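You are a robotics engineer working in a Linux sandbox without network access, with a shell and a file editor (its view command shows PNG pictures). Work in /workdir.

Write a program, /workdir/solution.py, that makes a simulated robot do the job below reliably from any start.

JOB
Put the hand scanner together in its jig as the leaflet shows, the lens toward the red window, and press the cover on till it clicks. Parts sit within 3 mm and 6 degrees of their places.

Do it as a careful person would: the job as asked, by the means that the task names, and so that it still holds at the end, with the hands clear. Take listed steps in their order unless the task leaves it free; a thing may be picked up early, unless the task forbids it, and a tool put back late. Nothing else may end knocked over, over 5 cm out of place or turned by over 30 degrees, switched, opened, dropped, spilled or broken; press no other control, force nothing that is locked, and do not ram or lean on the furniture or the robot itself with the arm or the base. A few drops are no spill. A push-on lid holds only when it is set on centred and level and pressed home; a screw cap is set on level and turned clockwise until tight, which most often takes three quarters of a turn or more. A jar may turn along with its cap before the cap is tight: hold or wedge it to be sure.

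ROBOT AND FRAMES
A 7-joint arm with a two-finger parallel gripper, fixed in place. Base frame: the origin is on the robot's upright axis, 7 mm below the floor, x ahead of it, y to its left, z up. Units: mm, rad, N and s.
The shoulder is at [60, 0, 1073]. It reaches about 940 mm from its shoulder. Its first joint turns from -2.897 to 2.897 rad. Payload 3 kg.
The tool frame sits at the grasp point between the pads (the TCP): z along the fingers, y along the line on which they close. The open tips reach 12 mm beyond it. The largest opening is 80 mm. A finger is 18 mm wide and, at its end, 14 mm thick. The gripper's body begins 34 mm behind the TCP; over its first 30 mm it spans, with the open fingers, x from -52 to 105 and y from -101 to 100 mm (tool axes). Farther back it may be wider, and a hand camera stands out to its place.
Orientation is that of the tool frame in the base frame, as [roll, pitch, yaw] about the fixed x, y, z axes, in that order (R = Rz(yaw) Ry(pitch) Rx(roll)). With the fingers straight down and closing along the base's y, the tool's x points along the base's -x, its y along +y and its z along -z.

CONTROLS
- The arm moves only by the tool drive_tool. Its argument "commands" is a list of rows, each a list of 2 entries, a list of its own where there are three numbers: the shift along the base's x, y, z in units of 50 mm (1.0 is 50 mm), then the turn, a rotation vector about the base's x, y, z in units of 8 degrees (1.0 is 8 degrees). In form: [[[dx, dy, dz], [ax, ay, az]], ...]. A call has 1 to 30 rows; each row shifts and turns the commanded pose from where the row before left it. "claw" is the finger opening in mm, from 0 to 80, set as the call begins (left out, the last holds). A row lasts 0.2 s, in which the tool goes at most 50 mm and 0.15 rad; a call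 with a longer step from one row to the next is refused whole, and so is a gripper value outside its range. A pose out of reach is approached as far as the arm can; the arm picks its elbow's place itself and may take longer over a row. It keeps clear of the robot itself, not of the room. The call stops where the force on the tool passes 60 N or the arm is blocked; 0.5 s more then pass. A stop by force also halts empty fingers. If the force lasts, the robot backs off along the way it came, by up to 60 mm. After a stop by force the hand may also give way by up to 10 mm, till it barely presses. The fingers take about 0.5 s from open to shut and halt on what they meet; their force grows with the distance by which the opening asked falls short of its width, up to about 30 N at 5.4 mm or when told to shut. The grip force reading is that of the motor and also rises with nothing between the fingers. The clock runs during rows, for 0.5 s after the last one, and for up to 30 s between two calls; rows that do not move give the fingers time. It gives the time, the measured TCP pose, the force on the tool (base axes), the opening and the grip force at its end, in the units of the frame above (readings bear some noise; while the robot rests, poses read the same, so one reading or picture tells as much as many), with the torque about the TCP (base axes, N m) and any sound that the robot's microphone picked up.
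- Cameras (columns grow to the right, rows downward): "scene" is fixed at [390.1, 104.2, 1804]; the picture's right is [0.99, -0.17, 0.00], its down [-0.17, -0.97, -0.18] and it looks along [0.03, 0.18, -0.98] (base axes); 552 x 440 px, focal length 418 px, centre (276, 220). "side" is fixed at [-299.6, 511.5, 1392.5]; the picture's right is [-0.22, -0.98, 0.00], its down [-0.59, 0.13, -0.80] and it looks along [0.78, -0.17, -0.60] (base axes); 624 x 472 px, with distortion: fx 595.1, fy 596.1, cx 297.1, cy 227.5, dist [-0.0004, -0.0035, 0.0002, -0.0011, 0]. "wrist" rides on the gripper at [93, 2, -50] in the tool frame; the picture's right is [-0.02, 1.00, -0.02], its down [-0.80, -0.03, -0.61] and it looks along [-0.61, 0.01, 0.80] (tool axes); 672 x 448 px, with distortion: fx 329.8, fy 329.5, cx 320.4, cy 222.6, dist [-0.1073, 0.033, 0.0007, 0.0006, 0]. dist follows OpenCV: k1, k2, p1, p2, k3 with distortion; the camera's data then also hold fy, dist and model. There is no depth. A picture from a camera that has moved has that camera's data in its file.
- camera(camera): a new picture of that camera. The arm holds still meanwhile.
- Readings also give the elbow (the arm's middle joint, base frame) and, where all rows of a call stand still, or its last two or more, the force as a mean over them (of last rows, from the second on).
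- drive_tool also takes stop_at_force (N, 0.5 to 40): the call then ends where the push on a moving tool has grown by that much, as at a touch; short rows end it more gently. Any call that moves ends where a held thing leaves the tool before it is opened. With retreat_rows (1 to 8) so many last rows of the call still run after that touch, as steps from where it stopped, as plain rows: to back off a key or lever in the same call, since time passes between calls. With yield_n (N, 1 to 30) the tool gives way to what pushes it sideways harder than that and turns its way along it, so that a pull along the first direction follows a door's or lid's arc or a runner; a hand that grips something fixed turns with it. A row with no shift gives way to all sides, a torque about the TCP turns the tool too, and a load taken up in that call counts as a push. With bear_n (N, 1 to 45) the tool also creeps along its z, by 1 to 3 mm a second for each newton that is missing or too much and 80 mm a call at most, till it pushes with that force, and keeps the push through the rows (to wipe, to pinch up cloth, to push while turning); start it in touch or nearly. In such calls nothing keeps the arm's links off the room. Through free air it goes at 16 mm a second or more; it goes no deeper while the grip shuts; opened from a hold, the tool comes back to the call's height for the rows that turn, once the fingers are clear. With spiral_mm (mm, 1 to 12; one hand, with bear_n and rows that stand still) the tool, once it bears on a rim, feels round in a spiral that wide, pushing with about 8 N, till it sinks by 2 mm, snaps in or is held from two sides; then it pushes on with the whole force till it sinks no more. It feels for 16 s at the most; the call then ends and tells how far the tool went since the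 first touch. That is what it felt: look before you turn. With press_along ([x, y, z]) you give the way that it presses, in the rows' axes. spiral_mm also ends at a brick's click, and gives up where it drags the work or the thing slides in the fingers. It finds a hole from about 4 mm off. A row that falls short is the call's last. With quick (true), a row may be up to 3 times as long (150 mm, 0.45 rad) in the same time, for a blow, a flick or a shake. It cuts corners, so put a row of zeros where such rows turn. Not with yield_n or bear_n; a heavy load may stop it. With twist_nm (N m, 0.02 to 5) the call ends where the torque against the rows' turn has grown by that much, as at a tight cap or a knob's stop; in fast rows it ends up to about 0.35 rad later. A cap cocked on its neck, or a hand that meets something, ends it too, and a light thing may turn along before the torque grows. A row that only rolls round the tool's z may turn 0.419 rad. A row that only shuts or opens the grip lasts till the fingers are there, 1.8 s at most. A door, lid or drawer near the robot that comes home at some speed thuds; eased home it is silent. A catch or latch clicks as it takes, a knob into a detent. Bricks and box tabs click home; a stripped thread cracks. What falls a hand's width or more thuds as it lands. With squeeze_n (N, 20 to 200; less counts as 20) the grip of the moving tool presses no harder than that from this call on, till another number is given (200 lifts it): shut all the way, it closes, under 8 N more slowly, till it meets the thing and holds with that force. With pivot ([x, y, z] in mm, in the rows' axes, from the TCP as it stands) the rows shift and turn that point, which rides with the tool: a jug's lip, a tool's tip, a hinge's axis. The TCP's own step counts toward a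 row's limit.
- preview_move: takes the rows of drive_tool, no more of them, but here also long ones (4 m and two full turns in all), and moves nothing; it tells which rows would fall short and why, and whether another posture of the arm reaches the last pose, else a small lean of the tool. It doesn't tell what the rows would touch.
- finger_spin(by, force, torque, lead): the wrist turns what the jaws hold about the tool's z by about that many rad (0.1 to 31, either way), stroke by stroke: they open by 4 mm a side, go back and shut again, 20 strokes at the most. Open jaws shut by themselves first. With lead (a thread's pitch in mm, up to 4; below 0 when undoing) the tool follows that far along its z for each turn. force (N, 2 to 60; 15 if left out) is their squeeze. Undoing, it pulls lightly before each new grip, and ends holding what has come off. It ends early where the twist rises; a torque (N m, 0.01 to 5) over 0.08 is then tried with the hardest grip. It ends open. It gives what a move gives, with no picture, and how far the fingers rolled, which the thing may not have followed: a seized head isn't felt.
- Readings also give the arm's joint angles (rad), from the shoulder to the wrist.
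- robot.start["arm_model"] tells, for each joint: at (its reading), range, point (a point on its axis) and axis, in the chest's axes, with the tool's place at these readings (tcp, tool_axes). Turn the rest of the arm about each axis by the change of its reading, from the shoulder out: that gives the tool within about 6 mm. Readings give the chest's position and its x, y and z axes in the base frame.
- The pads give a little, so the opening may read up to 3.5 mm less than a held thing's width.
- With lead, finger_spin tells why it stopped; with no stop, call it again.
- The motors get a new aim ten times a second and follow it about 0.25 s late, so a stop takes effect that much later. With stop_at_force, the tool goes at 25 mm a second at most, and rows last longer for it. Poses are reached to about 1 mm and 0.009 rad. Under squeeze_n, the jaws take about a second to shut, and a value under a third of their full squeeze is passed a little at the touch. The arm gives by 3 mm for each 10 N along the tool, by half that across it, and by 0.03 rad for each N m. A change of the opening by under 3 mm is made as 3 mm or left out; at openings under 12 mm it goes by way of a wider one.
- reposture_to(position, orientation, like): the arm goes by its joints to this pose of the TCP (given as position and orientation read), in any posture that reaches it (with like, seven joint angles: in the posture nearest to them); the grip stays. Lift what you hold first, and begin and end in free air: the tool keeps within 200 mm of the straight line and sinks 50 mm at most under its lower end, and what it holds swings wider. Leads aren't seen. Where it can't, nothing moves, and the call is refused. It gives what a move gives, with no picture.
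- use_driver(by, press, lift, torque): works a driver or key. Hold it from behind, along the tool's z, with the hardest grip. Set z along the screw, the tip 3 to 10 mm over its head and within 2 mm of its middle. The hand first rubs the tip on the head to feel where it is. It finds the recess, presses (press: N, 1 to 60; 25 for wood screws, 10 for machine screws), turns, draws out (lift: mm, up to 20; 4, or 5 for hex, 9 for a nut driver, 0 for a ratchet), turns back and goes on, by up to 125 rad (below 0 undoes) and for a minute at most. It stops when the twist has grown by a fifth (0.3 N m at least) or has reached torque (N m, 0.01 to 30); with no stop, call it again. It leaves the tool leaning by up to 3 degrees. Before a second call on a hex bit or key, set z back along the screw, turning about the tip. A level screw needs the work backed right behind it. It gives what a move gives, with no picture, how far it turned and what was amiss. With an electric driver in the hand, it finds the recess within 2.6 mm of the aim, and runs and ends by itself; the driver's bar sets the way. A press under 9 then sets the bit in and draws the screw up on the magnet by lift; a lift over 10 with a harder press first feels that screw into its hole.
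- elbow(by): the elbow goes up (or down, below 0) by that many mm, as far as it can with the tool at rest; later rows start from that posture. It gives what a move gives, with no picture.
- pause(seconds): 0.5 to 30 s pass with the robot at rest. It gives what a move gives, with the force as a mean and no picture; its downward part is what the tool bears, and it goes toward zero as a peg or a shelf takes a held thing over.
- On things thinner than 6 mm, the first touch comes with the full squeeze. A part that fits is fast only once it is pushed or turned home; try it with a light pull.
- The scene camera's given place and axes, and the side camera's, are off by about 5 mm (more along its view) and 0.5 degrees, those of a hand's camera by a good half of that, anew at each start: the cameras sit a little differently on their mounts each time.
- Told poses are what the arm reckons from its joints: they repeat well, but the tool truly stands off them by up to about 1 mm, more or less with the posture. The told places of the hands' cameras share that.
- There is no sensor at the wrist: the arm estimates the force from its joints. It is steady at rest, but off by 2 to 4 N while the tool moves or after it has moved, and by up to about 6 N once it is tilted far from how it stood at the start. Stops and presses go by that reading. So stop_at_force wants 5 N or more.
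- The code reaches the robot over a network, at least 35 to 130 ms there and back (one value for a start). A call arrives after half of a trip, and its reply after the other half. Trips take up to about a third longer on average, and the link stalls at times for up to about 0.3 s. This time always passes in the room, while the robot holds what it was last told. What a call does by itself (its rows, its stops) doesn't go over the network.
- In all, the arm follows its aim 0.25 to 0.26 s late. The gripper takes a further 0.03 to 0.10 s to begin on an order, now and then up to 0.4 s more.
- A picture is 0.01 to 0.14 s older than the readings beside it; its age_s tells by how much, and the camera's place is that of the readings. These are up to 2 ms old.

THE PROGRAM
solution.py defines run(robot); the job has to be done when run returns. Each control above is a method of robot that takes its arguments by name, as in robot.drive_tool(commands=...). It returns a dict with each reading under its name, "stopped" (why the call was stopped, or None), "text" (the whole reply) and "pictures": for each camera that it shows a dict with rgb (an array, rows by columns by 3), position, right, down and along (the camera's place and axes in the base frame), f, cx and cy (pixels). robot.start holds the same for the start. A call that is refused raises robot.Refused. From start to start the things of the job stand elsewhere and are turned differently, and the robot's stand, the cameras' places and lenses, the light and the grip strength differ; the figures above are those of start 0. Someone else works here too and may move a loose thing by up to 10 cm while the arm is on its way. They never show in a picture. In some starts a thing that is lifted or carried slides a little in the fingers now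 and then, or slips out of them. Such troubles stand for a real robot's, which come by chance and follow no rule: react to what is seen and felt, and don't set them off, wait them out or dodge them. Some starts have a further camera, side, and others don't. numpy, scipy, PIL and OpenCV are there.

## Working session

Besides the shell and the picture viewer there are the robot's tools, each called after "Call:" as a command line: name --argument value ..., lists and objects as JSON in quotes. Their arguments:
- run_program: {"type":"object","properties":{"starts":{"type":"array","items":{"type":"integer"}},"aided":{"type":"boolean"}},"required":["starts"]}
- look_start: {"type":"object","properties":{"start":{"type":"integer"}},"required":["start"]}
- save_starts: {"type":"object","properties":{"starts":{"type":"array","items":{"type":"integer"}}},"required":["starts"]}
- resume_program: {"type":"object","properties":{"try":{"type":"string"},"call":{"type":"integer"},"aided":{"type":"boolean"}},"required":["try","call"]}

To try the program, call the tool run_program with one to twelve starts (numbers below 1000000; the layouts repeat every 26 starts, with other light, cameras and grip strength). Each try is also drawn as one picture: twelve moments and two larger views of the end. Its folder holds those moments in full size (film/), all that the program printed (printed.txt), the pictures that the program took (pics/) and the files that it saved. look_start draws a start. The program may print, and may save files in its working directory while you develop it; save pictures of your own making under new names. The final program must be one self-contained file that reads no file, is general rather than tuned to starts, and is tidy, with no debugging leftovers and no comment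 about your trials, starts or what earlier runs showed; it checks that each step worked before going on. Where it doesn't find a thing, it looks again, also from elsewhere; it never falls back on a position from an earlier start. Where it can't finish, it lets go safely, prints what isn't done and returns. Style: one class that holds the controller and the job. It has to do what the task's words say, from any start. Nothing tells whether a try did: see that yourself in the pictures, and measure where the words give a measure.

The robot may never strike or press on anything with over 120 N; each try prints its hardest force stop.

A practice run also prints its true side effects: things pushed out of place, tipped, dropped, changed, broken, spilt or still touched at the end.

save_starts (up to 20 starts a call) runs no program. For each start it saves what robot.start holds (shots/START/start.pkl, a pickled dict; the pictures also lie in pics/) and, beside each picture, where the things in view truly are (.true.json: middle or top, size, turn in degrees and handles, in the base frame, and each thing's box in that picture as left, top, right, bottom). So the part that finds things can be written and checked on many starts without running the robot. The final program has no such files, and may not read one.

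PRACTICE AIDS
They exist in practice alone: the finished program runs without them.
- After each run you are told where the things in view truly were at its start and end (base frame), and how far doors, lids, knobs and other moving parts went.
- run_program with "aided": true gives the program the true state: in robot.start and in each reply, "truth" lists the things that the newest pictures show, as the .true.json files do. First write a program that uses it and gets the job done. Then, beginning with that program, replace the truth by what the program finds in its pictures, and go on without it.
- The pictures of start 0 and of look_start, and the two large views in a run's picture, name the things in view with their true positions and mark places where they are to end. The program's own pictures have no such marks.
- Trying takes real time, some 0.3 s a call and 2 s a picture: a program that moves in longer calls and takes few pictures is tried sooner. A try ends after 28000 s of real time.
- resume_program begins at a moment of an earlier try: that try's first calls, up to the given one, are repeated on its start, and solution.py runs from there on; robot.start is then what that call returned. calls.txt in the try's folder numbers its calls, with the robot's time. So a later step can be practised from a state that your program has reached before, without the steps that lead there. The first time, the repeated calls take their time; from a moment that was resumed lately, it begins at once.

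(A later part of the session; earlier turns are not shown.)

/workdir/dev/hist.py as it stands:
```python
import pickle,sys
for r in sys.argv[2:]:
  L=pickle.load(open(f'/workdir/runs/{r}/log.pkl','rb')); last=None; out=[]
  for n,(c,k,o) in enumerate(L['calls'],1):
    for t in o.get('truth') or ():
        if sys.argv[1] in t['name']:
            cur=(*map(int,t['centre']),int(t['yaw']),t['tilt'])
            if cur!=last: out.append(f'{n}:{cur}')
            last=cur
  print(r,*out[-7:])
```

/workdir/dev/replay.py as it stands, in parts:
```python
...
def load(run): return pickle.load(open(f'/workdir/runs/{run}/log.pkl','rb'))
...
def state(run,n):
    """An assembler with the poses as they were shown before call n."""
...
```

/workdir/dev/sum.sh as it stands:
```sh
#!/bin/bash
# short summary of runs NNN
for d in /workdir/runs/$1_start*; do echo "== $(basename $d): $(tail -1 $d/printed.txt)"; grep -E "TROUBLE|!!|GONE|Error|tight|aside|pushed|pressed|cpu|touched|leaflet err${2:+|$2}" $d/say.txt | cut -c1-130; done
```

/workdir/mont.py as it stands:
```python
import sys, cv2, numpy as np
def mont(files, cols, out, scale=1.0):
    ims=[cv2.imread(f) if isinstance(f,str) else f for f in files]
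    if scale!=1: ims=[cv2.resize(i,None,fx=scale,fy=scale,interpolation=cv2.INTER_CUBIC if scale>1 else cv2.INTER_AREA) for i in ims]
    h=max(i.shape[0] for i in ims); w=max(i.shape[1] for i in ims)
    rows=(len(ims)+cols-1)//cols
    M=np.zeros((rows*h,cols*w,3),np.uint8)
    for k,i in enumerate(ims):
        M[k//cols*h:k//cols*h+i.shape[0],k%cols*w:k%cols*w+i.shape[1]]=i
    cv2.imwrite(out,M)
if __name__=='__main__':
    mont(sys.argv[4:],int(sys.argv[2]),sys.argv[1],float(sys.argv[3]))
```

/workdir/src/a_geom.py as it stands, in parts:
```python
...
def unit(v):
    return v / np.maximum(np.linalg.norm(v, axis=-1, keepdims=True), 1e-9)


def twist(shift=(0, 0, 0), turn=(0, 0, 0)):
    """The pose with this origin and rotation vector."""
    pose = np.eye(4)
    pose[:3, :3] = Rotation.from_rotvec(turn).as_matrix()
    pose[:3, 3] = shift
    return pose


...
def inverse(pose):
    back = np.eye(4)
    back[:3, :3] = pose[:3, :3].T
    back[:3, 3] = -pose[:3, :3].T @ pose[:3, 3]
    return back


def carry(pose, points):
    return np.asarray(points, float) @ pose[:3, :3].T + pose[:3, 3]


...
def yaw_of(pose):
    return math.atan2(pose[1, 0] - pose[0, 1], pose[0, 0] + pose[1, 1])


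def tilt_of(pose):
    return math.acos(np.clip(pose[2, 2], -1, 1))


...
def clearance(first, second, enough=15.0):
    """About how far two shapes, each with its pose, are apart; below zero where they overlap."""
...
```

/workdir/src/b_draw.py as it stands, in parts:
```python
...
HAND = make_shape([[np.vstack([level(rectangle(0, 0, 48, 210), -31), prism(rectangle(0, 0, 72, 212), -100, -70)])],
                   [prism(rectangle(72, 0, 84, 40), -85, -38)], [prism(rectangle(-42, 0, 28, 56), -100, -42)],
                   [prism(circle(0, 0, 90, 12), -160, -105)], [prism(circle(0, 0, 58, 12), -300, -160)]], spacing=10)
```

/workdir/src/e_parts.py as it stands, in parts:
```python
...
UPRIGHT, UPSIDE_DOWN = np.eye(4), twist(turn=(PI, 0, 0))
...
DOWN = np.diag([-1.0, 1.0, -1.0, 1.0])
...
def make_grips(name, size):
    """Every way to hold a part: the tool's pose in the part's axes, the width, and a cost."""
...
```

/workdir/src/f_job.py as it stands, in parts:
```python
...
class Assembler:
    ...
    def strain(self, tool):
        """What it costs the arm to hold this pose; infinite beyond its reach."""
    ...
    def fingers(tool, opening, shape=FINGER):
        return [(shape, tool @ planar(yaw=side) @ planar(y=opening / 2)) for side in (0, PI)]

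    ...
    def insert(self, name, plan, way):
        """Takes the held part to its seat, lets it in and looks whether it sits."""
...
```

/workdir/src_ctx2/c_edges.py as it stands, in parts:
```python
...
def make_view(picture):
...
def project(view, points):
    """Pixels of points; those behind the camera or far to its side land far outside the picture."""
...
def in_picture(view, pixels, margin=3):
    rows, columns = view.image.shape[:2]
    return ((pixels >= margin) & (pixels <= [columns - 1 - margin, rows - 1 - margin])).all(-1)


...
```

Call:
run_program --starts '[5,6,7,8,9,10]' --aided true

```text
start 5: the program ran to its end; ended at 478 s after 306 calls; force stops 0; side effects: none; picture: runs/016_start5/film.png
truly, at the start (base frame, mm): lower scanner shell middle [154.0, 627.0, 761.0], turned -39.0 degrees; silver scan module middle [655.0, 399.0, 764.0], turned -1.0 degrees; blue battery pack middle [108.0, 788.0, 765.0], turned -92.0 degrees; red scanner window middle [496.0, 293.0, 769.0], turned 56.0 degrees; green circuit board middle [638.0, 335.0, 754.0], turned 150.0 degrees; teal scanner trigger middle [37.0, 716.0, 758.0], turned 136.0 degrees; scanner cover middle [424.0, 396.0, 758.0], turned -179.0 degrees; scanner leaflet middle [421.0, 669.0, 884.0], turned -37.0 degrees; light switch rocker middle [657.0, 566.0, 1198.0], turned to 7.0 degrees (shut -7.0, open 7.0)
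truly, at the end (base frame, mm): lower scanner shell middle [311.0, 522.0, 769.0], turned -37.0 degrees; silver scan module middle [371.0, 553.0, 775.0], turned -37.0 degrees; blue battery pack middle [257.0, 510.0, 776.0], turned 130.0 degrees; red scanner window middle [393.0, 537.0, 776.0], turned -37.0 degrees; green circuit board middle [333.0, 581.0, 783.0], turned -37.0 degrees; teal scanner trigger middle [310.0, 533.0, 777.0], turned -50.0 degrees; scanner cover middle [311.0, 522.0, 791.0], turned -37.0 degrees; scanner leaflet middle [421.0, 669.0, 884.0], turned -37.0 degrees; light switch rocker middle [657.0, 566.0, 1198.0], turned to 7.0 degrees (shut -7.0, open 7.0)
truly, parts that move: light switch rocker turns from -7 (shut) to 7 (open) degrees: 7 at the start, 7 to 7 on the way, 7 at the end; brown order box inner wall turns from 90 (shut) to 0 (open) degrees: -0 at the start, -0 to -0 on the way, -0 at the end; brown order box wall top turns from 90 (shut) to 0 (open) degrees: -0 at the start, -0 to -0 on the way, -0 at the end; brown order box front wall turns from 90 (shut) to 0 (open) degrees: -0 at the start, -0 to -0 on the way, -0 at the end; brown order box right front ear turns from 90 (shut) to 0 (open) degrees: -0 at the start, -0 to -0 on the way, -0 at the end; brown order box left front ear turns from 90 (shut) to 0 (open) degrees: -0 at the start, -0 to -0 on the way, -0 at the end
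Trouble: the shell does not lie in the fingers as it should.
Done: the scanner is together.

start 6: the program ran to its end; ended at 301 s after 186 calls; force stops 0; side effects: none; picture: runs/016_start6/film.png
truly, at the start (base frame, mm): lower scanner shell middle [283.0, 566.0, 755.0], turned 15.0 degrees; silver scan module middle [62.0, 700.0, 758.0], turned -129.0 degrees; blue battery pack middle [170.0, 650.0, 758.0], turned 96.0 degrees; red scanner window middle [650.0, 298.0, 763.0], turned 66.0 degrees; green circuit board middle [636.0, 256.0, 748.0], turned 170.0 degrees; teal scanner trigger middle [786.0, 497.0, 753.0], turned -90.0 degrees; scanner cover middle [541.0, 411.0, 752.0], turned -29.0 degrees; red end stop middle [-198.0, 530.0, 781.0], turned 57.0 degrees; steel roller middle [-153.0, 614.0, 766.0], turned -122.0 degrees; blue brake roller middle [-117.0, 671.0, 766.0], turned -122.0 degrees; steel roller middle [-82.0, 727.0, 766.0], turned 58.0 degrees
truly, at the end (base frame, mm): lower scanner shell middle [422.0, 512.0, 763.0], turned -33.0 degrees; silver scan module middle [476.0, 546.0, 768.0], turned -32.0 degrees; blue battery pack middle [372.0, 497.0, 769.0], turned -47.0 degrees; red scanner window middle [498.0, 531.0, 769.0], turned -32.0 degrees; green circuit board middle [438.0, 569.0, 775.0], turned -32.0 degrees; teal scanner trigger middle [786.0, 497.0, 753.0], turned -90.0 degrees; scanner cover middle [541.0, 411.0, 752.0], turned -29.0 degrees; scanner leaflet middle [570.0, 630.0, 878.0], turned -35.0 degrees
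truly, parts that move: brown order box inner wall turns from 90 (shut) to 0 (open) degrees: -0 at the start, -0 to -0 on the way, -0 at the end; brown order box wall top turns from 90 (shut) to 0 (open) degrees: -0 at the start, -0 to -0 on the way, -0 at the end; light switch rocker turns from -7 (shut) to 7 (open) degrees: 7 at the start, 7 to 7 on the way, 7 at the end; brown order box front wall turns from 90 (shut) to 0 (open) degrees: -0 at the start, -0 to -0 on the way, -0 at the end; brown order box left front ear turns from 90 (shut) to 0 (open) degrees: -0 at the start, -0 to -0 on the way, -0 at the end; brown order box right front ear turns from 90 (shut) to 0 (open) degrees: -0 at the start, -0 to -0 on the way, -0 at the end
Trouble: there is no way to take the trigger as it lies.
Trouble: there is no way to take the trigger as it lies.
Trouble: there is no way to take the trigger as it lies.
Trouble: there is no way to take the trigger as it lies.
Trouble: there is no way to take the trigger as it lies.
Trouble: there is no way to take the trigger as it lies.
Trouble: there is no way to take the trigger as it lies.
Trouble: there is no way to take the trigger as it lies.
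Trouble: there is no way to take the trigger as it lies.
Trouble: there is no way to take the trigger as it lies.
Not done: trigger, cover not in place.

start 7: the program ran to its end; ended at 209 s after 111 calls; force stops 0; side effects: none; picture: runs/016_start7/film.png
truly, at the start (base frame, mm): lower scanner shell middle [300.0, 422.0, 760.0], turned -64.0 degrees; silver scan module middle [373.0, 233.0, 770.0], turned 71.0 degrees; blue battery pack middle [232.0, 583.0, 763.0], turned 108.0 degrees; red scanner window middle [516.0, 28.0, 767.0], turned 35.0 degrees; green circuit board middle [699.0, 185.0, 752.0], turned -143.0 degrees; teal scanner trigger middle [304.0, 621.0, 757.0], turned -169.0 degrees; scanner cover middle [487.0, 195.0, 756.0], turned -46.0 degrees; scanner leaflet middle [543.0, 432.0, 885.0], turned -54.0 degrees; light switch rocker middle [743.0, 243.0, 1197.0], turned to 7.0 degrees (shut -7.0, open 7.0)
truly, at the end (base frame, mm): lower scanner shell middle [400.0, 301.0, 767.0], turned -54.0 degrees; silver scan module middle [463.0, 313.0, 773.0], turned -54.0 degrees; blue battery pack middle [232.0, 583.0, 763.0], turned 108.0 degrees; red scanner window middle [479.0, 291.0, 774.0], turned -54.0 degrees; green circuit board middle [699.0, 185.0, 752.0], turned -143.0 degrees; teal scanner trigger middle [304.0, 621.0, 757.0], turned -169.0 degrees; scanner cover middle [487.0, 195.0, 756.0], turned -46.0 degrees; scanner leaflet middle [543.0, 432.0, 885.0], turned -54.0 degrees; light switch rocker middle [743.0, 243.0, 1197.0], turned to 7.0 degrees (shut -7.0, open 7.0)
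truly, parts that move: light switch rocker turns from -7 (shut) to 7 (open) degrees: 7 at the start, 7 to 7 on the way, 7 at the end; brown order box inner wall turns from 90 (shut) to 0 (open) degrees: -0 at the start, -0 to -0 on the way, -0 at the end; brown order box wall top turns from 90 (shut) to 0 (open) degrees: -0 at the start, -0 to -0 on the way, -0 at the end; brown order box front wall turns from 90 (shut) to 0 (open) degrees: -0 at the start, -0 to -0 on the way, -0 at the end; brown order box left front ear turns from 90 (shut) to 0 (open) degrees: -0 at the start, -0 to -0 on the way, -0 at the end
Trouble: there is no way to take the board as it lies.
Trouble: there is no way to take the board as it lies.
Trouble: there is no way to take the board as it lies.
Trouble: there is no way to take the board as it lies.
Trouble: there is no way to take the board as it lies.
Trouble: there is no way to take the board as it lies.
Trouble: there is no way to take the board as it lies.
Trouble: there is no way to take the board as it lies.
Trouble: there is no way to take the board as it lies.
Trouble: there is no way to take the board as it lies.
Not done: board, battery, trigger, cover not in place.

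start 8: the program ran to its end; ended at 126 s after 61 calls; force stops 0; side effects: none; picture: runs/016_start8/film.png
truly, at the start (base frame, mm): lower scanner shell middle [376.0, 536.0, 760.0], turned -27.0 degrees; silver scan module middle [382.0, 790.0, 762.0], turned -25.0 degrees; blue battery pack middle [249.0, 665.0, 763.0], turned -30.0 degrees; red scanner window middle [639.0, 181.0, 767.0], turned 30.0 degrees; green circuit board middle [772.0, 155.0, 753.0], turned 32.0 degrees; teal scanner trigger middle [792.0, 265.0, 757.0], turned 134.0 degrees; scanner cover middle [566.0, 313.0, 757.0], turned -40.0 degrees; button tin middle [601.0, -146.0, 755.0], turned -31.0 degrees
truly, at the end (base frame, mm): lower scanner shell middle [484.0, 445.0, 767.0], turned -48.0 degrees; silver scan module middle [382.0, 790.0, 762.0], turned -25.0 degrees; blue battery pack middle [249.0, 665.0, 763.0], turned -30.0 degrees; red scanner window middle [639.0, 181.0, 767.0], turned 30.0 degrees; green circuit board middle [772.0, 155.0, 753.0], turned 32.0 degrees; teal scanner trigger middle [792.0, 265.0, 757.0], turned 134.0 degrees; scanner cover middle [566.0, 313.0, 757.0], turned -40.0 degrees; scanner leaflet middle [614.0, 574.0, 897.0], turned -49.0 degrees
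truly, parts that move: brown order box inner wall turns from 90 (shut) to 0 (open) degrees: -0 at the start, -0 to -0 on the way, -0 at the end; brown order box wall top turns from 90 (shut) to 0 (open) degrees: -0 at the start, -0 to -0 on the way, -0 at the end; brown order box front wall turns from 90 (shut) to 0 (open) degrees: -0 at the start, -0 to -0 on the way, -0 at the end; brown order box left front ear turns from 90 (shut) to 0 (open) degrees: -0 at the start, -0 to -0 on the way, -0 at the end; brown order box right front ear turns from 90 (shut) to 0 (open) degrees: -0 at the start, -0 to -0 on the way, -0 at the end; light switch rocker turns from -7 (shut) to 7 (open) degrees: 7 at the start, 7 to 7 on the way, 7 at the end
Trouble: there is no way to take the module as it lies.
Trouble: there is no way to take the module as it lies.
Trouble: there is no way to take the module as it lies.
Trouble: there is no way to take the module as it lies.
Trouble: there is no way to take the module as it lies.
Trouble: there is no way to take the module as it lies.
Trouble: there is no way to take the module as it lies.
Trouble: there is no way to take the module as it lies.
Trouble: there is no way to take the module as it lies.
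Trouble: there is no way to take the module as it lies.
Not done: module, window, board, battery, trigger, cover not in place.

start 9: the program ran to its end; ended at 403 s after 257 calls; force stops 0; side effects: none; picture: runs/016_start9/film.png
truly, at the start (base frame, mm): lower scanner shell middle [709.0, 478.0, 751.0], turned 112.0 degrees; silver scan module middle [463.0, 397.0, 754.0], turned 42.0 degrees; blue battery pack middle [151.0, 793.0, 754.0], turned 58.0 degrees; red scanner window middle [560.0, 318.0, 759.0], turned 36.0 degrees; green circuit board middle [357.0, 583.0, 752.0], turned -76.0 degrees; teal scanner trigger middle [4.0, 722.0, 748.0], turned 4.0 degrees; scanner cover middle [182.0, 635.0, 748.0], turned 46.0 degrees; button tin middle [559.0, 23.0, 745.0], turned -63.0 degrees; shoelace pack middle [674.0, 104.0, 745.0], turned 43.0 degrees
truly, at the end (base frame, mm): lower scanner shell middle [346.0, 555.0, 759.0], turned -36.0 degrees; silver scan module middle [404.0, 586.0, 765.0], turned -36.0 degrees; blue battery pack middle [294.0, 542.0, 765.0], turned -50.0 degrees; red scanner window middle [426.0, 570.0, 766.0], turned 144.0 degrees; green circuit board middle [366.0, 613.0, 772.0], turned -36.0 degrees; teal scanner trigger middle [346.0, 565.0, 767.0], turned -49.0 degrees; scanner cover middle [346.0, 555.0, 780.0], turned -36.0 degrees; scanner leaflet middle [440.0, 706.0, 879.0], turned -35.0 degrees; light switch rocker middle [690.0, 606.0, 1189.0], turned to 7.0 degrees (shut -7.0, open 7.0)
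truly, parts that move: brown order box inner wall turns from 90 (shut) to 0 (open) degrees: -0 at the start, -0 to -0 on the way, -0 at the end; brown order box wall top turns from 90 (shut) to 0 (open) degrees: -0 at the start, -0 to -0 on the way, -0 at the end; brown order box front wall turns from 90 (shut) to 0 (open) degrees: -0 at the start, -0 to -0 on the way, -0 at the end; brown order box right front ear turns from 90 (shut) to 0 (open) degrees: -0 at the start, -0 to -0 on the way, -0 at the end; brown order box left front ear turns from 90 (shut) to 0 (open) degrees: -0 at the start, -0 to -0 on the way, -0 at the end; light switch rocker turns from -7 (shut) to 7 (open) degrees: 7 at the start, 7 to 7 on the way, 7 at the end
Done: the scanner is together.

start 10: the program ran to its end; ended at 593 s after 372 calls; force stops 0; side effects: none; picture: runs/016_start10/film.png
truly, at the start (base frame, mm): lower scanner shell middle [338.0, 529.0, 758.0], turned 164.0 degrees; silver scan module middle [787.0, 170.0, 761.0], turned 172.0 degrees; blue battery pack middle [230.0, 638.0, 762.0], turned 32.0 degrees; red scanner window middle [659.0, 185.0, 767.0], turned 48.0 degrees; green circuit board middle [715.0, 74.0, 751.0], turned 137.0 degrees; teal scanner trigger middle [241.0, 724.0, 755.0], turned -33.0 degrees; scanner cover middle [603.0, 283.0, 755.0], turned 130.0 degrees; scanner leaflet middle [627.0, 550.0, 892.0], turned -44.0 degrees
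truly, at the end (base frame, mm): lower scanner shell middle [496.0, 421.0, 767.0], turned -42.0 degrees; silver scan module middle [560.0, 447.0, 773.0], turned -43.0 degrees; blue battery pack middle [439.0, 414.0, 773.0], turned 124.0 degrees; red scanner window middle [582.0, 427.0, 774.0], turned 138.0 degrees; green circuit board middle [523.0, 479.0, 780.0], turned -42.0 degrees; teal scanner trigger middle [496.0, 432.0, 775.0], turned -57.0 degrees; scanner cover middle [496.0, 421.0, 789.0], turned -42.0 degrees; scanner leaflet middle [627.0, 550.0, 892.0], turned -44.0 degrees; light switch rocker middle [843.0, 434.0, 1195.0], turned to 7.0 degrees (shut -7.0, open 7.0)
truly, parts that move: brown order box inner wall turns from 90 (shut) to 0 (open) degrees: -0 at the start, -0 to -0 on the way, -0 at the end; brown order box wall top turns from 90 (shut) to 0 (open) degrees: -0 at the start, -0 to -0 on the way, -0 at the end; brown order box front wall turns from 90 (shut) to 0 (open) degrees: -0 at the start, -0 to -0 on the way, -0 at the end; brown order box left front ear turns from 90 (shut) to 0 (open) degrees: -0 at the start, -0 to -0 on the way, -0 at the end; light switch rocker turns from -7 (shut) to 7 (open) degrees: 7 at the start, 7 to 7 on the way, 7 at the end; brown order box right front ear turns from 90 (shut) to 0 (open) degrees: -0 at the start, -0 to -0 on the way, -0 at the end; brown order box left side turns from 90 (shut) to 0 (open) degrees: 0 at the start, 0 to 0 on the way, 0 at the end
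Trouble: the battery slipped out of the fingers.
Trouble: the trigger slipped out of the fingers.
Trouble: the cover slipped out of the fingers.
Done: the scanner is together.
```

```bash
cd /workdir; dev/sum.sh 016 'pinch' | uniq | grep -vE "no way|touched|cpu|snap"; python3 dev/hist.py window 016_start{5,9,10}|cut -c1-260; grep -h -A1 -E "grip|held shell" runs/016_start5/say.txt | head -5
```

```text
== 016_start10: Done: the scanner is together.
25 leaflet err [-4.8 2.9 0.1] 8.00 -0.50
142   !! stopped in row 6: the held thing left the tool; the commanded pose is now the measured one
142 TROUBLE the battery slipped out of the fingers
149 aside battery 13.63 [-319.0 -61.5 35.3] 38.57 49.52
188 pushed [0.2 0.2 5.4] [0.3 1.2 -0.5]
208 pressed 0.55 [-13.8 -12.7 51.4] False
251 pressed 0.61 [-13.9 -11.0 48.0] False
268   !! stopped in row 10: the held thing left the tool; the commanded pose is now the measured one
268 TROUBLE the trigger slipped out of the fingers
317   !! stopped in row 4: the held thing left the tool; the commanded pose is now the measured one
317 TROUBLE the cover slipped out of the fingers
348 pushed [0.1 0.9 1.6] [-0.7 -0.6 1.6]
367 pressed 1.11 [-12.5 -10.1 37.7] True
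== 016_start5: Done: the scanner is together.
25 leaflet err [-2.8 1.8 -0.2] 6.00 -0.59
44 pushed [-0.1 -0.0 4.3] [1.4 -0.9 0.8]
45 TROUBLE the shell does not lie in the fingers as it should
71 pushed [0.4 -0.4 5.1] [-2.4 -3.7 -0.1]
77 pushed [-0.1 -0.1 1.3] [0.2 -2.9 0.5]
183 pushed [-0.0 0.4 1.2] [-3.4 -3.4 0.1]
202 pressed 0.27 [-7.3 -18.3 46.6] False
227 pushed [-0.1 -0.4 1.7] [-1.7 -1.1 3.5]
289 pushed [-0.3 0.1 0.4] [-0.2 -2.0 1.2]
301 pressed 0.83 [-3.7 -6.2 15.1] True
== 016_start6: Not done: trigger, cover not in place.
25 leaflet err [-1.7 4.1 -0.3] 4.00 -0.08
44 pushed [0.2 0.1 0.4] [-1.0 1.2 1.4]
171 pressed 0.04 [-8.7 -18.2 49.1] False
== 016_start7: Not done: board, battery, trigger, cover not in place.
25 leaflet err [2.8 6.0 -0.4] 8.00 0.29
== 016_start8: Not done: module, window, board, battery, trigger, cover not in place.
25 leaflet err [1.1 6.2 -0.7] 9.00 0.17
== 016_start9: Done: the scanner is together.
25 leaflet err [-5.3 -0.8 -0.3] 5.00 -0.27
25 aside board 2.98 [150.0 34.0 0.0] 13.56 0.47
167 pushed [0.2 0.2 0.8] [-1.5 3.7 1.5]
187 pressed 0.20 [-8.6 -15.9 47.5] False
239 pushed [-0.2 0.7 1.8] [-1.9 0.9 3.9]
252 pressed 1.07 [-3.6 -4.7 14.8] True
016_start5 226:(393, 537, 776, -36, 0) 227:(394, 536, 776, -36, 0) 229:(394, 537, 776, -36, 0) 248:(393, 537, 776, -36, 0) 288:(394, 537, 776, -36, 0) 289:(394, 537, 777, -36, 0) 291:(393, 537, 776, -37, 0)
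016_start9 111:(426, 570, 792, 143, 1) 113:(426, 571, 779, 144, 1) 114:(426, 570, 779, 144, 1) 115:(426, 570, 775, 144, 1) 117:(426, 570, 766, 144, 0) 167:(427, 570, 766, 144, 0) 188:(426, 570, 766, 144, 0)
016_start10 99:(582, 428, 774, 138, 0) 187:(581, 427, 774, 138, 0) 197:(582, 428, 774, 138, 0) 222:(583, 428, 775, 138, 2) 223:(581, 427, 774, 137, 0) 348:(582, 427, 774, 137, 0) 361:(582, 427, 774, 138, 0)
33 grip 43.50 44.03 56.70 [-1.0 -1.4 0.7]
36 held shell 0.53 0.96 [-0.1 -0.2 -0.1] [-0.5 -0.1 0.1]
38 held shell 0.54 0.97 [-0.1 -0.0 0.0] [0.1 0.0 0.0]
40 held shell 0.57 0.97 [-0.1 -0.0 -0.0] [0.2 0.0 0.0]
42 aimed [0.4 0.1 18.3] [-0.2 -0.1 -0.3]
```

```bash
cd /workdir; export OMP_NUM_THREADS=1 OPENBLAS_NUM_THREADS=1; grep -h "sits battery" runs/01[46]*/say.txt | cut -c1-110; python3 dev/hist.py battery 016_start10 | cut -c1-200; cat > dev/t11.py <<'E'
from replay import *
import collections
for r,name in (('016_start6','trigger'),('016_start7','board'),('016_start8','module')):
    a,L=state(r,9999); a.poses=L['poses']; G=make_grips(name,a.size); p=a.poses[name]; q=inverse(a.jig)@p; S,Q=a.fixtures['leaflet']
    print(r,name,'jig',q[:3,3],round(math.degrees(yaw_of(q))),'shoulder',carry(inverse(a.jig),a.shoulder),'leaflet',(inverse(a.jig)@Q)[:2,3],S.half[0],'dist',np.linalg.norm(p[:3,3]-a.shoulder).round())
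    known={**a.fixtures,**{n:(a.shapes[n],x) for n,x in a.poses.items() if n!=name}}; R=[]
    for g in G:
        t=p@g.hold; lean=tilt_of(t@DOWN)
        if lean>1.5: continue
        z=t[:3,2]; w=t[:3,3]-207*z-a.shoulder; st=np.linalg.norm(w-88*unit(w-(w@z)*z))
        if st>730: continue
        h=min((clearance((HAND,t),k),n) for n,k in known.items()); f=min((clearance(fi,k,3),n) for fi in a.fingers(t,g.width+6) for n,k in known.items() if n not in ('left','right'))
        own=min(clearance(fi,(a.shapes[name],UPRIGHT)) for fi in a.fingers(g.hold,g.width+4))
        R.append((max(st-709,1-h[0],3*(.6-f[0]),3*(.6-own)),round(st),round(math.degrees(lean)),round(math.degrees(yaw_of(inverse(a.jig)@t@DOWN))),round(g.width),round(h[0]),h[1],round(f[0],1),f[1],round(own,1),round(a.strain(t),1)))
    for x in sorted(R)[:5]: print('  ',*x[1:])
E
python3 dev/t11.py; python3 -c "
import pickle;L=pickle.load(open('/workdir/runs/016_start6/log.pkl','rb'));print(L['start']['arm_model']['range'])"
```

```text
170 sits battery [[-0.5 -1.6 0.5]] 0.68 True [true [-0.5 -0.0 0.3] -0.2 0]
188 sits battery [[-1.1 -1.0 0.4]] 0.67 True [true [-0.2 -0.1 0.2] -0.1 0]
179 sits battery [[-0.4 0.2 1.7]] 1.44 True [true [0.1 0.1 0.2] -179.8 2]
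197 sits battery [[-0.4 0.5 1.4]] 0.59 True [true [-0.5 0.4 1.0] -179.8 0]
195 sits battery [[0.2 2.5 6.5]] 4.18 False [true [0.3 1.9 3.6] -178.1 176]
213 sits battery [[4.1 1.9 7.2]] 3.40 False [true [1.0 -1.0 7.2] 178.9 180]
239 sits battery [[0.0 -0.3 1.7]] 0.64 True [true [-1.1 0.6 0.7] -180.0 180]
256 sits battery [[0.2 0.7 1.4]] 0.88 True [true [-1.2 1.1 1.4] 179.9 180]
190 sits battery [[-0.2 0.4 1.0]] 0.35 True [true [0.0 0.1 0.8] -179.8 0]
207 sits battery [[-0.1 0.4 0.7]] 0.37 True [true [0.0 0.1 0.6] -179.7 0]
158 sits battery [[0.3 -0.3 1.6]] 1.37 True [true [-0.9 0.7 0.7] -0.2 0]
176 sits battery [[-0.0 0.1 2.0]] 1.57 True [true [-0.9 0.2 1.1] 0.7 0]
174 sits battery [[0.4 0.6 0.6]] 0.54 True [true [-2.5 1.0 -0.0] 0.6 0]
192 sits battery [[-0.3 0.5 0.6]] 0.74 True [true [-1.9 0.5 -0.1] 0.4 0]
016_start10 227:(438, 413, 796, 124, 180) 229:(439, 413, 787, 124, 179) 230:(439, 414, 787, 124, 179) 231:(438, 413, 787, 124, 179) 232:(438, 414, 774, 124, 180) 241:(438, 414, 773, 124, 180) 244:(439
016_start6 trigger jig [314.3 193.   -0.7] -58 shoulder [ -33.  -626.6  333.2] leaflet [ 58.7 118. ] 201.5 dist 951.0
   725 30 -141 32 -41 leaflet -3.3 leaflet 2.1 inf
   725 30 39 32 -41 leaflet -3.3 leaflet 2.1 inf
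   726 30 -141 32 -41 leaflet -2.5 leaflet 2.1 inf
   726 30 39 32 -41 leaflet -2.5 leaflet 2.1 inf
   728 30 39 32 -42 leaflet -1.8 leaflet 2.1 inf
016_start7 board jig [270.  172.5  -0.6] -90 shoulder [  41.3 -451.9  328.4] leaflet [-19.5 133.4] 206.5 dist 742.0
   553 40 -45 13 4 wall 2.5 bench 0.5 0.0
   554 30 -45 13 -1 wall 3 battery 1.9 0.0
   555 30 -45 13 -2 wall 2.9 bench 0.6 0.0
   501 50 -90 13 -3 leaflet 1.1 bench -0.3 inf
   555 50 -44 13 0 bench 1.0 bench -0.7 0.0
016_start8 module jig [-326.4  155.3   -0.3] 23 shoulder [  43.  -613.6  327.9] leaflet [ -7.8 118.2] 223.5 dist 914.0
   664 50 -67 37 -18 leaflet 3 battery 2.0 0.0
   664 50 -67 37 -18 leaflet 3 battery 2.0 0.0
   672 60 -67 37 -19 leaflet 3 battery 2.0 0.0
   667 50 -67 37 -19 leaflet 3 battery 2.0 0.0
   666 50 -67 37 -19 leaflet 3 battery 2.0 0.0
[[-2.86234, 2.86234], [-1.72788, 1.72788], [-2.86234, 2.86234], [0.10472, 3.03687], [-2.86234, 2.86234], [-0.57596, 3.12414], [-3.64774, 2.07694]]
```

```bash
cd /workdir; export OMP_NUM_THREADS=1 OPENBLAS_NUM_THREADS=1
python3 - <<'E'
import sys; sys.path.insert(0,'/workdir/dev')
from replay import *
from mont import mont
C=[]
for i in range(26):
    S=pickle.load(open(f'/workdir/shots/{i}/start.pkl','rb')); t=twist(S['position'],Rotation.from_euler('xyz',S['orientation']).as_rotvec())
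    for nm,p in S['pictures'].items():
        if nm=='wrist': continue
        v=make_view(p); P=carry(t,HAND.points[HAND.points[:,2]>-200]); px=project(v,P)
        f=in_picture(v,px).mean()
        if f>.8: C.append((i,nm,f,unit(carry(inverse(t),v.pose[:3,3])).round(1),np.ptp(px,axis=0).max().round()))
print(C)
L=load('016_start9'); print([ (k,len(c[2]['pictures'])) for k,c in enumerate(L['calls'][:4])])
E
ls runs/016_start9/film; ls runs/00[579]*/pics | grep -c -E "side|scene"
```

```text
[(0, 'scene', np.float64(1.0), array([ 0. , -0.2, -1. ]), np.float64(142.0)), (1, 'side', np.float64(1.0), array([ 0.9,  0.1, -0.5]), np.float64(127.0)), (2, 'scene', np.float64(1.0), array([-0.3, -0.3, -0.9]), np.float64(114.0)), (2, 'side', np.float64(0.9896907216494846), array([-0.1, -0.8, -0.5]), np.float64(157.0)), (3, 'side', np.float64(0.9690721649484536), array([ 0.6,  0.3, -0.7]), np.float64(153.0)), (4, 'scene', np.float64(1.0), array([ 0.3,  0.1, -1. ]), np.float64(132.0)), (4, 'side', np.float64(0.9587628865979382), array([ 0.6,  0.5, -0.6]), np.float64(170.0)), (5, 'scene', np.float64(1.0), array([-0.3, -0.1, -0.9]), np.float64(128.0)), (5, 'side', np.float64(0.8487972508591065), array([-0.2, -0.8, -0.5]), np.float64(211.0)), (7, 'scene', np.float64(1.0), array([ 0. ,  0.2, -1. ]), np.float64(132.0)), (8, 'scene', np.float64(0.9639175257731959), array([ 0.1,  0.1, -1. ]), np.float64(165.0)), (9, 'side', np.float64(1.0), array([ 0.9,  0.3, -0.4]), np.float64(87.0)), (10, 'scene', np.float64(1.0), array([-0., -0., -1.]), np.float64(131.0)), (11, 'scene', np.float64(1.0), array([ 0.1,  0.2, -1. ]), np.float64(158.0)), (11, 'side', np.float64(1.0), array([ 0.7,  0.2, -0.7]), np.float64(142.0)), (12, 'scene', np.float64(1.0), array([ 0.2,  0.5, -0.9]), np.float64(120.0)), (12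, 'side', np.float64(0.9759450171821306), array([ 0.9,  0.2, -0.4]), np.float64(156.0)), (14, 'side', np.float64(0.9948453608247423), array([ 0.5,  0.7, -0.5]), np.float64(117.0)), (15, 'scene', np.float64(0.9020618556701031), array([-0.1, -0.5, -0.9]), np.float64(184.0)), (15, 'side', np.float64(1.0), array([-0.3, -0.9, -0.4]), np.float64(119.0)), (16, 'scene', np.float64(1.0), array([ 0.1, -0.3, -0.9]), np.float64(143.0)), (17, 'scene', np.float64(0.9089347079037801), array([-0.2, -0.4, -0.9]), np.float64(179.0)), (17, 'side', np.float64(1.0), array([-0.3, -0.8, -0.5]), np.float64(142.0)), (18, 'scene', np.float64(1.0), array([ 0.1, -0.2, -1. ]), np.float64(134.0)), (19, 'scene', np.float64(1.0), array([-0.3, -0.2, -0.9]), np.float64(95.0)), (19, 'side', np.float64(0.9570446735395189), array([-0. , -0.7, -0.7]), np.float64(184.0)), (20, 'scene', np.float64(1.0), array([ 0.,  0., -1.]), np.float64(139.0)), (20, 'side', np.float64(0.9536082474226805), array([-0.5, -0.6, -0.6]), np.float64(182.0)), (22, 'scene', np.float64(0.8831615120274914), array([ 0.4,  0.2, -0.9]), np.float64(135.0)), (22, 'side', np.float64(0.9810996563573883), array([ 0.7,  0.5, -0.5]), np.float64(145.0)), (23, 'scene', np.float64(0.9570446735395189), array([-0. , -0.5, -0.8]), np.float64(191.0)), (25, 'scene', np.float64(1.0), array([ 0.1,  0.5, -0.9]), np.float64(121.0)), (25, 'side', np.float64(1.0), array([ 0.8,  0.3, -0.5]), np.float64(144.0))]
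[(0, 0), (1, 1), (2, 0), (3, 1)]
00_0s.png
01_18s.png
02_69s.png
03_94s.png
04_117s.png
05_138s.png
06_164s.png
07_203s.png
08_239s.png
09_299s.png
10_352s.png
11_403s.png
12
```

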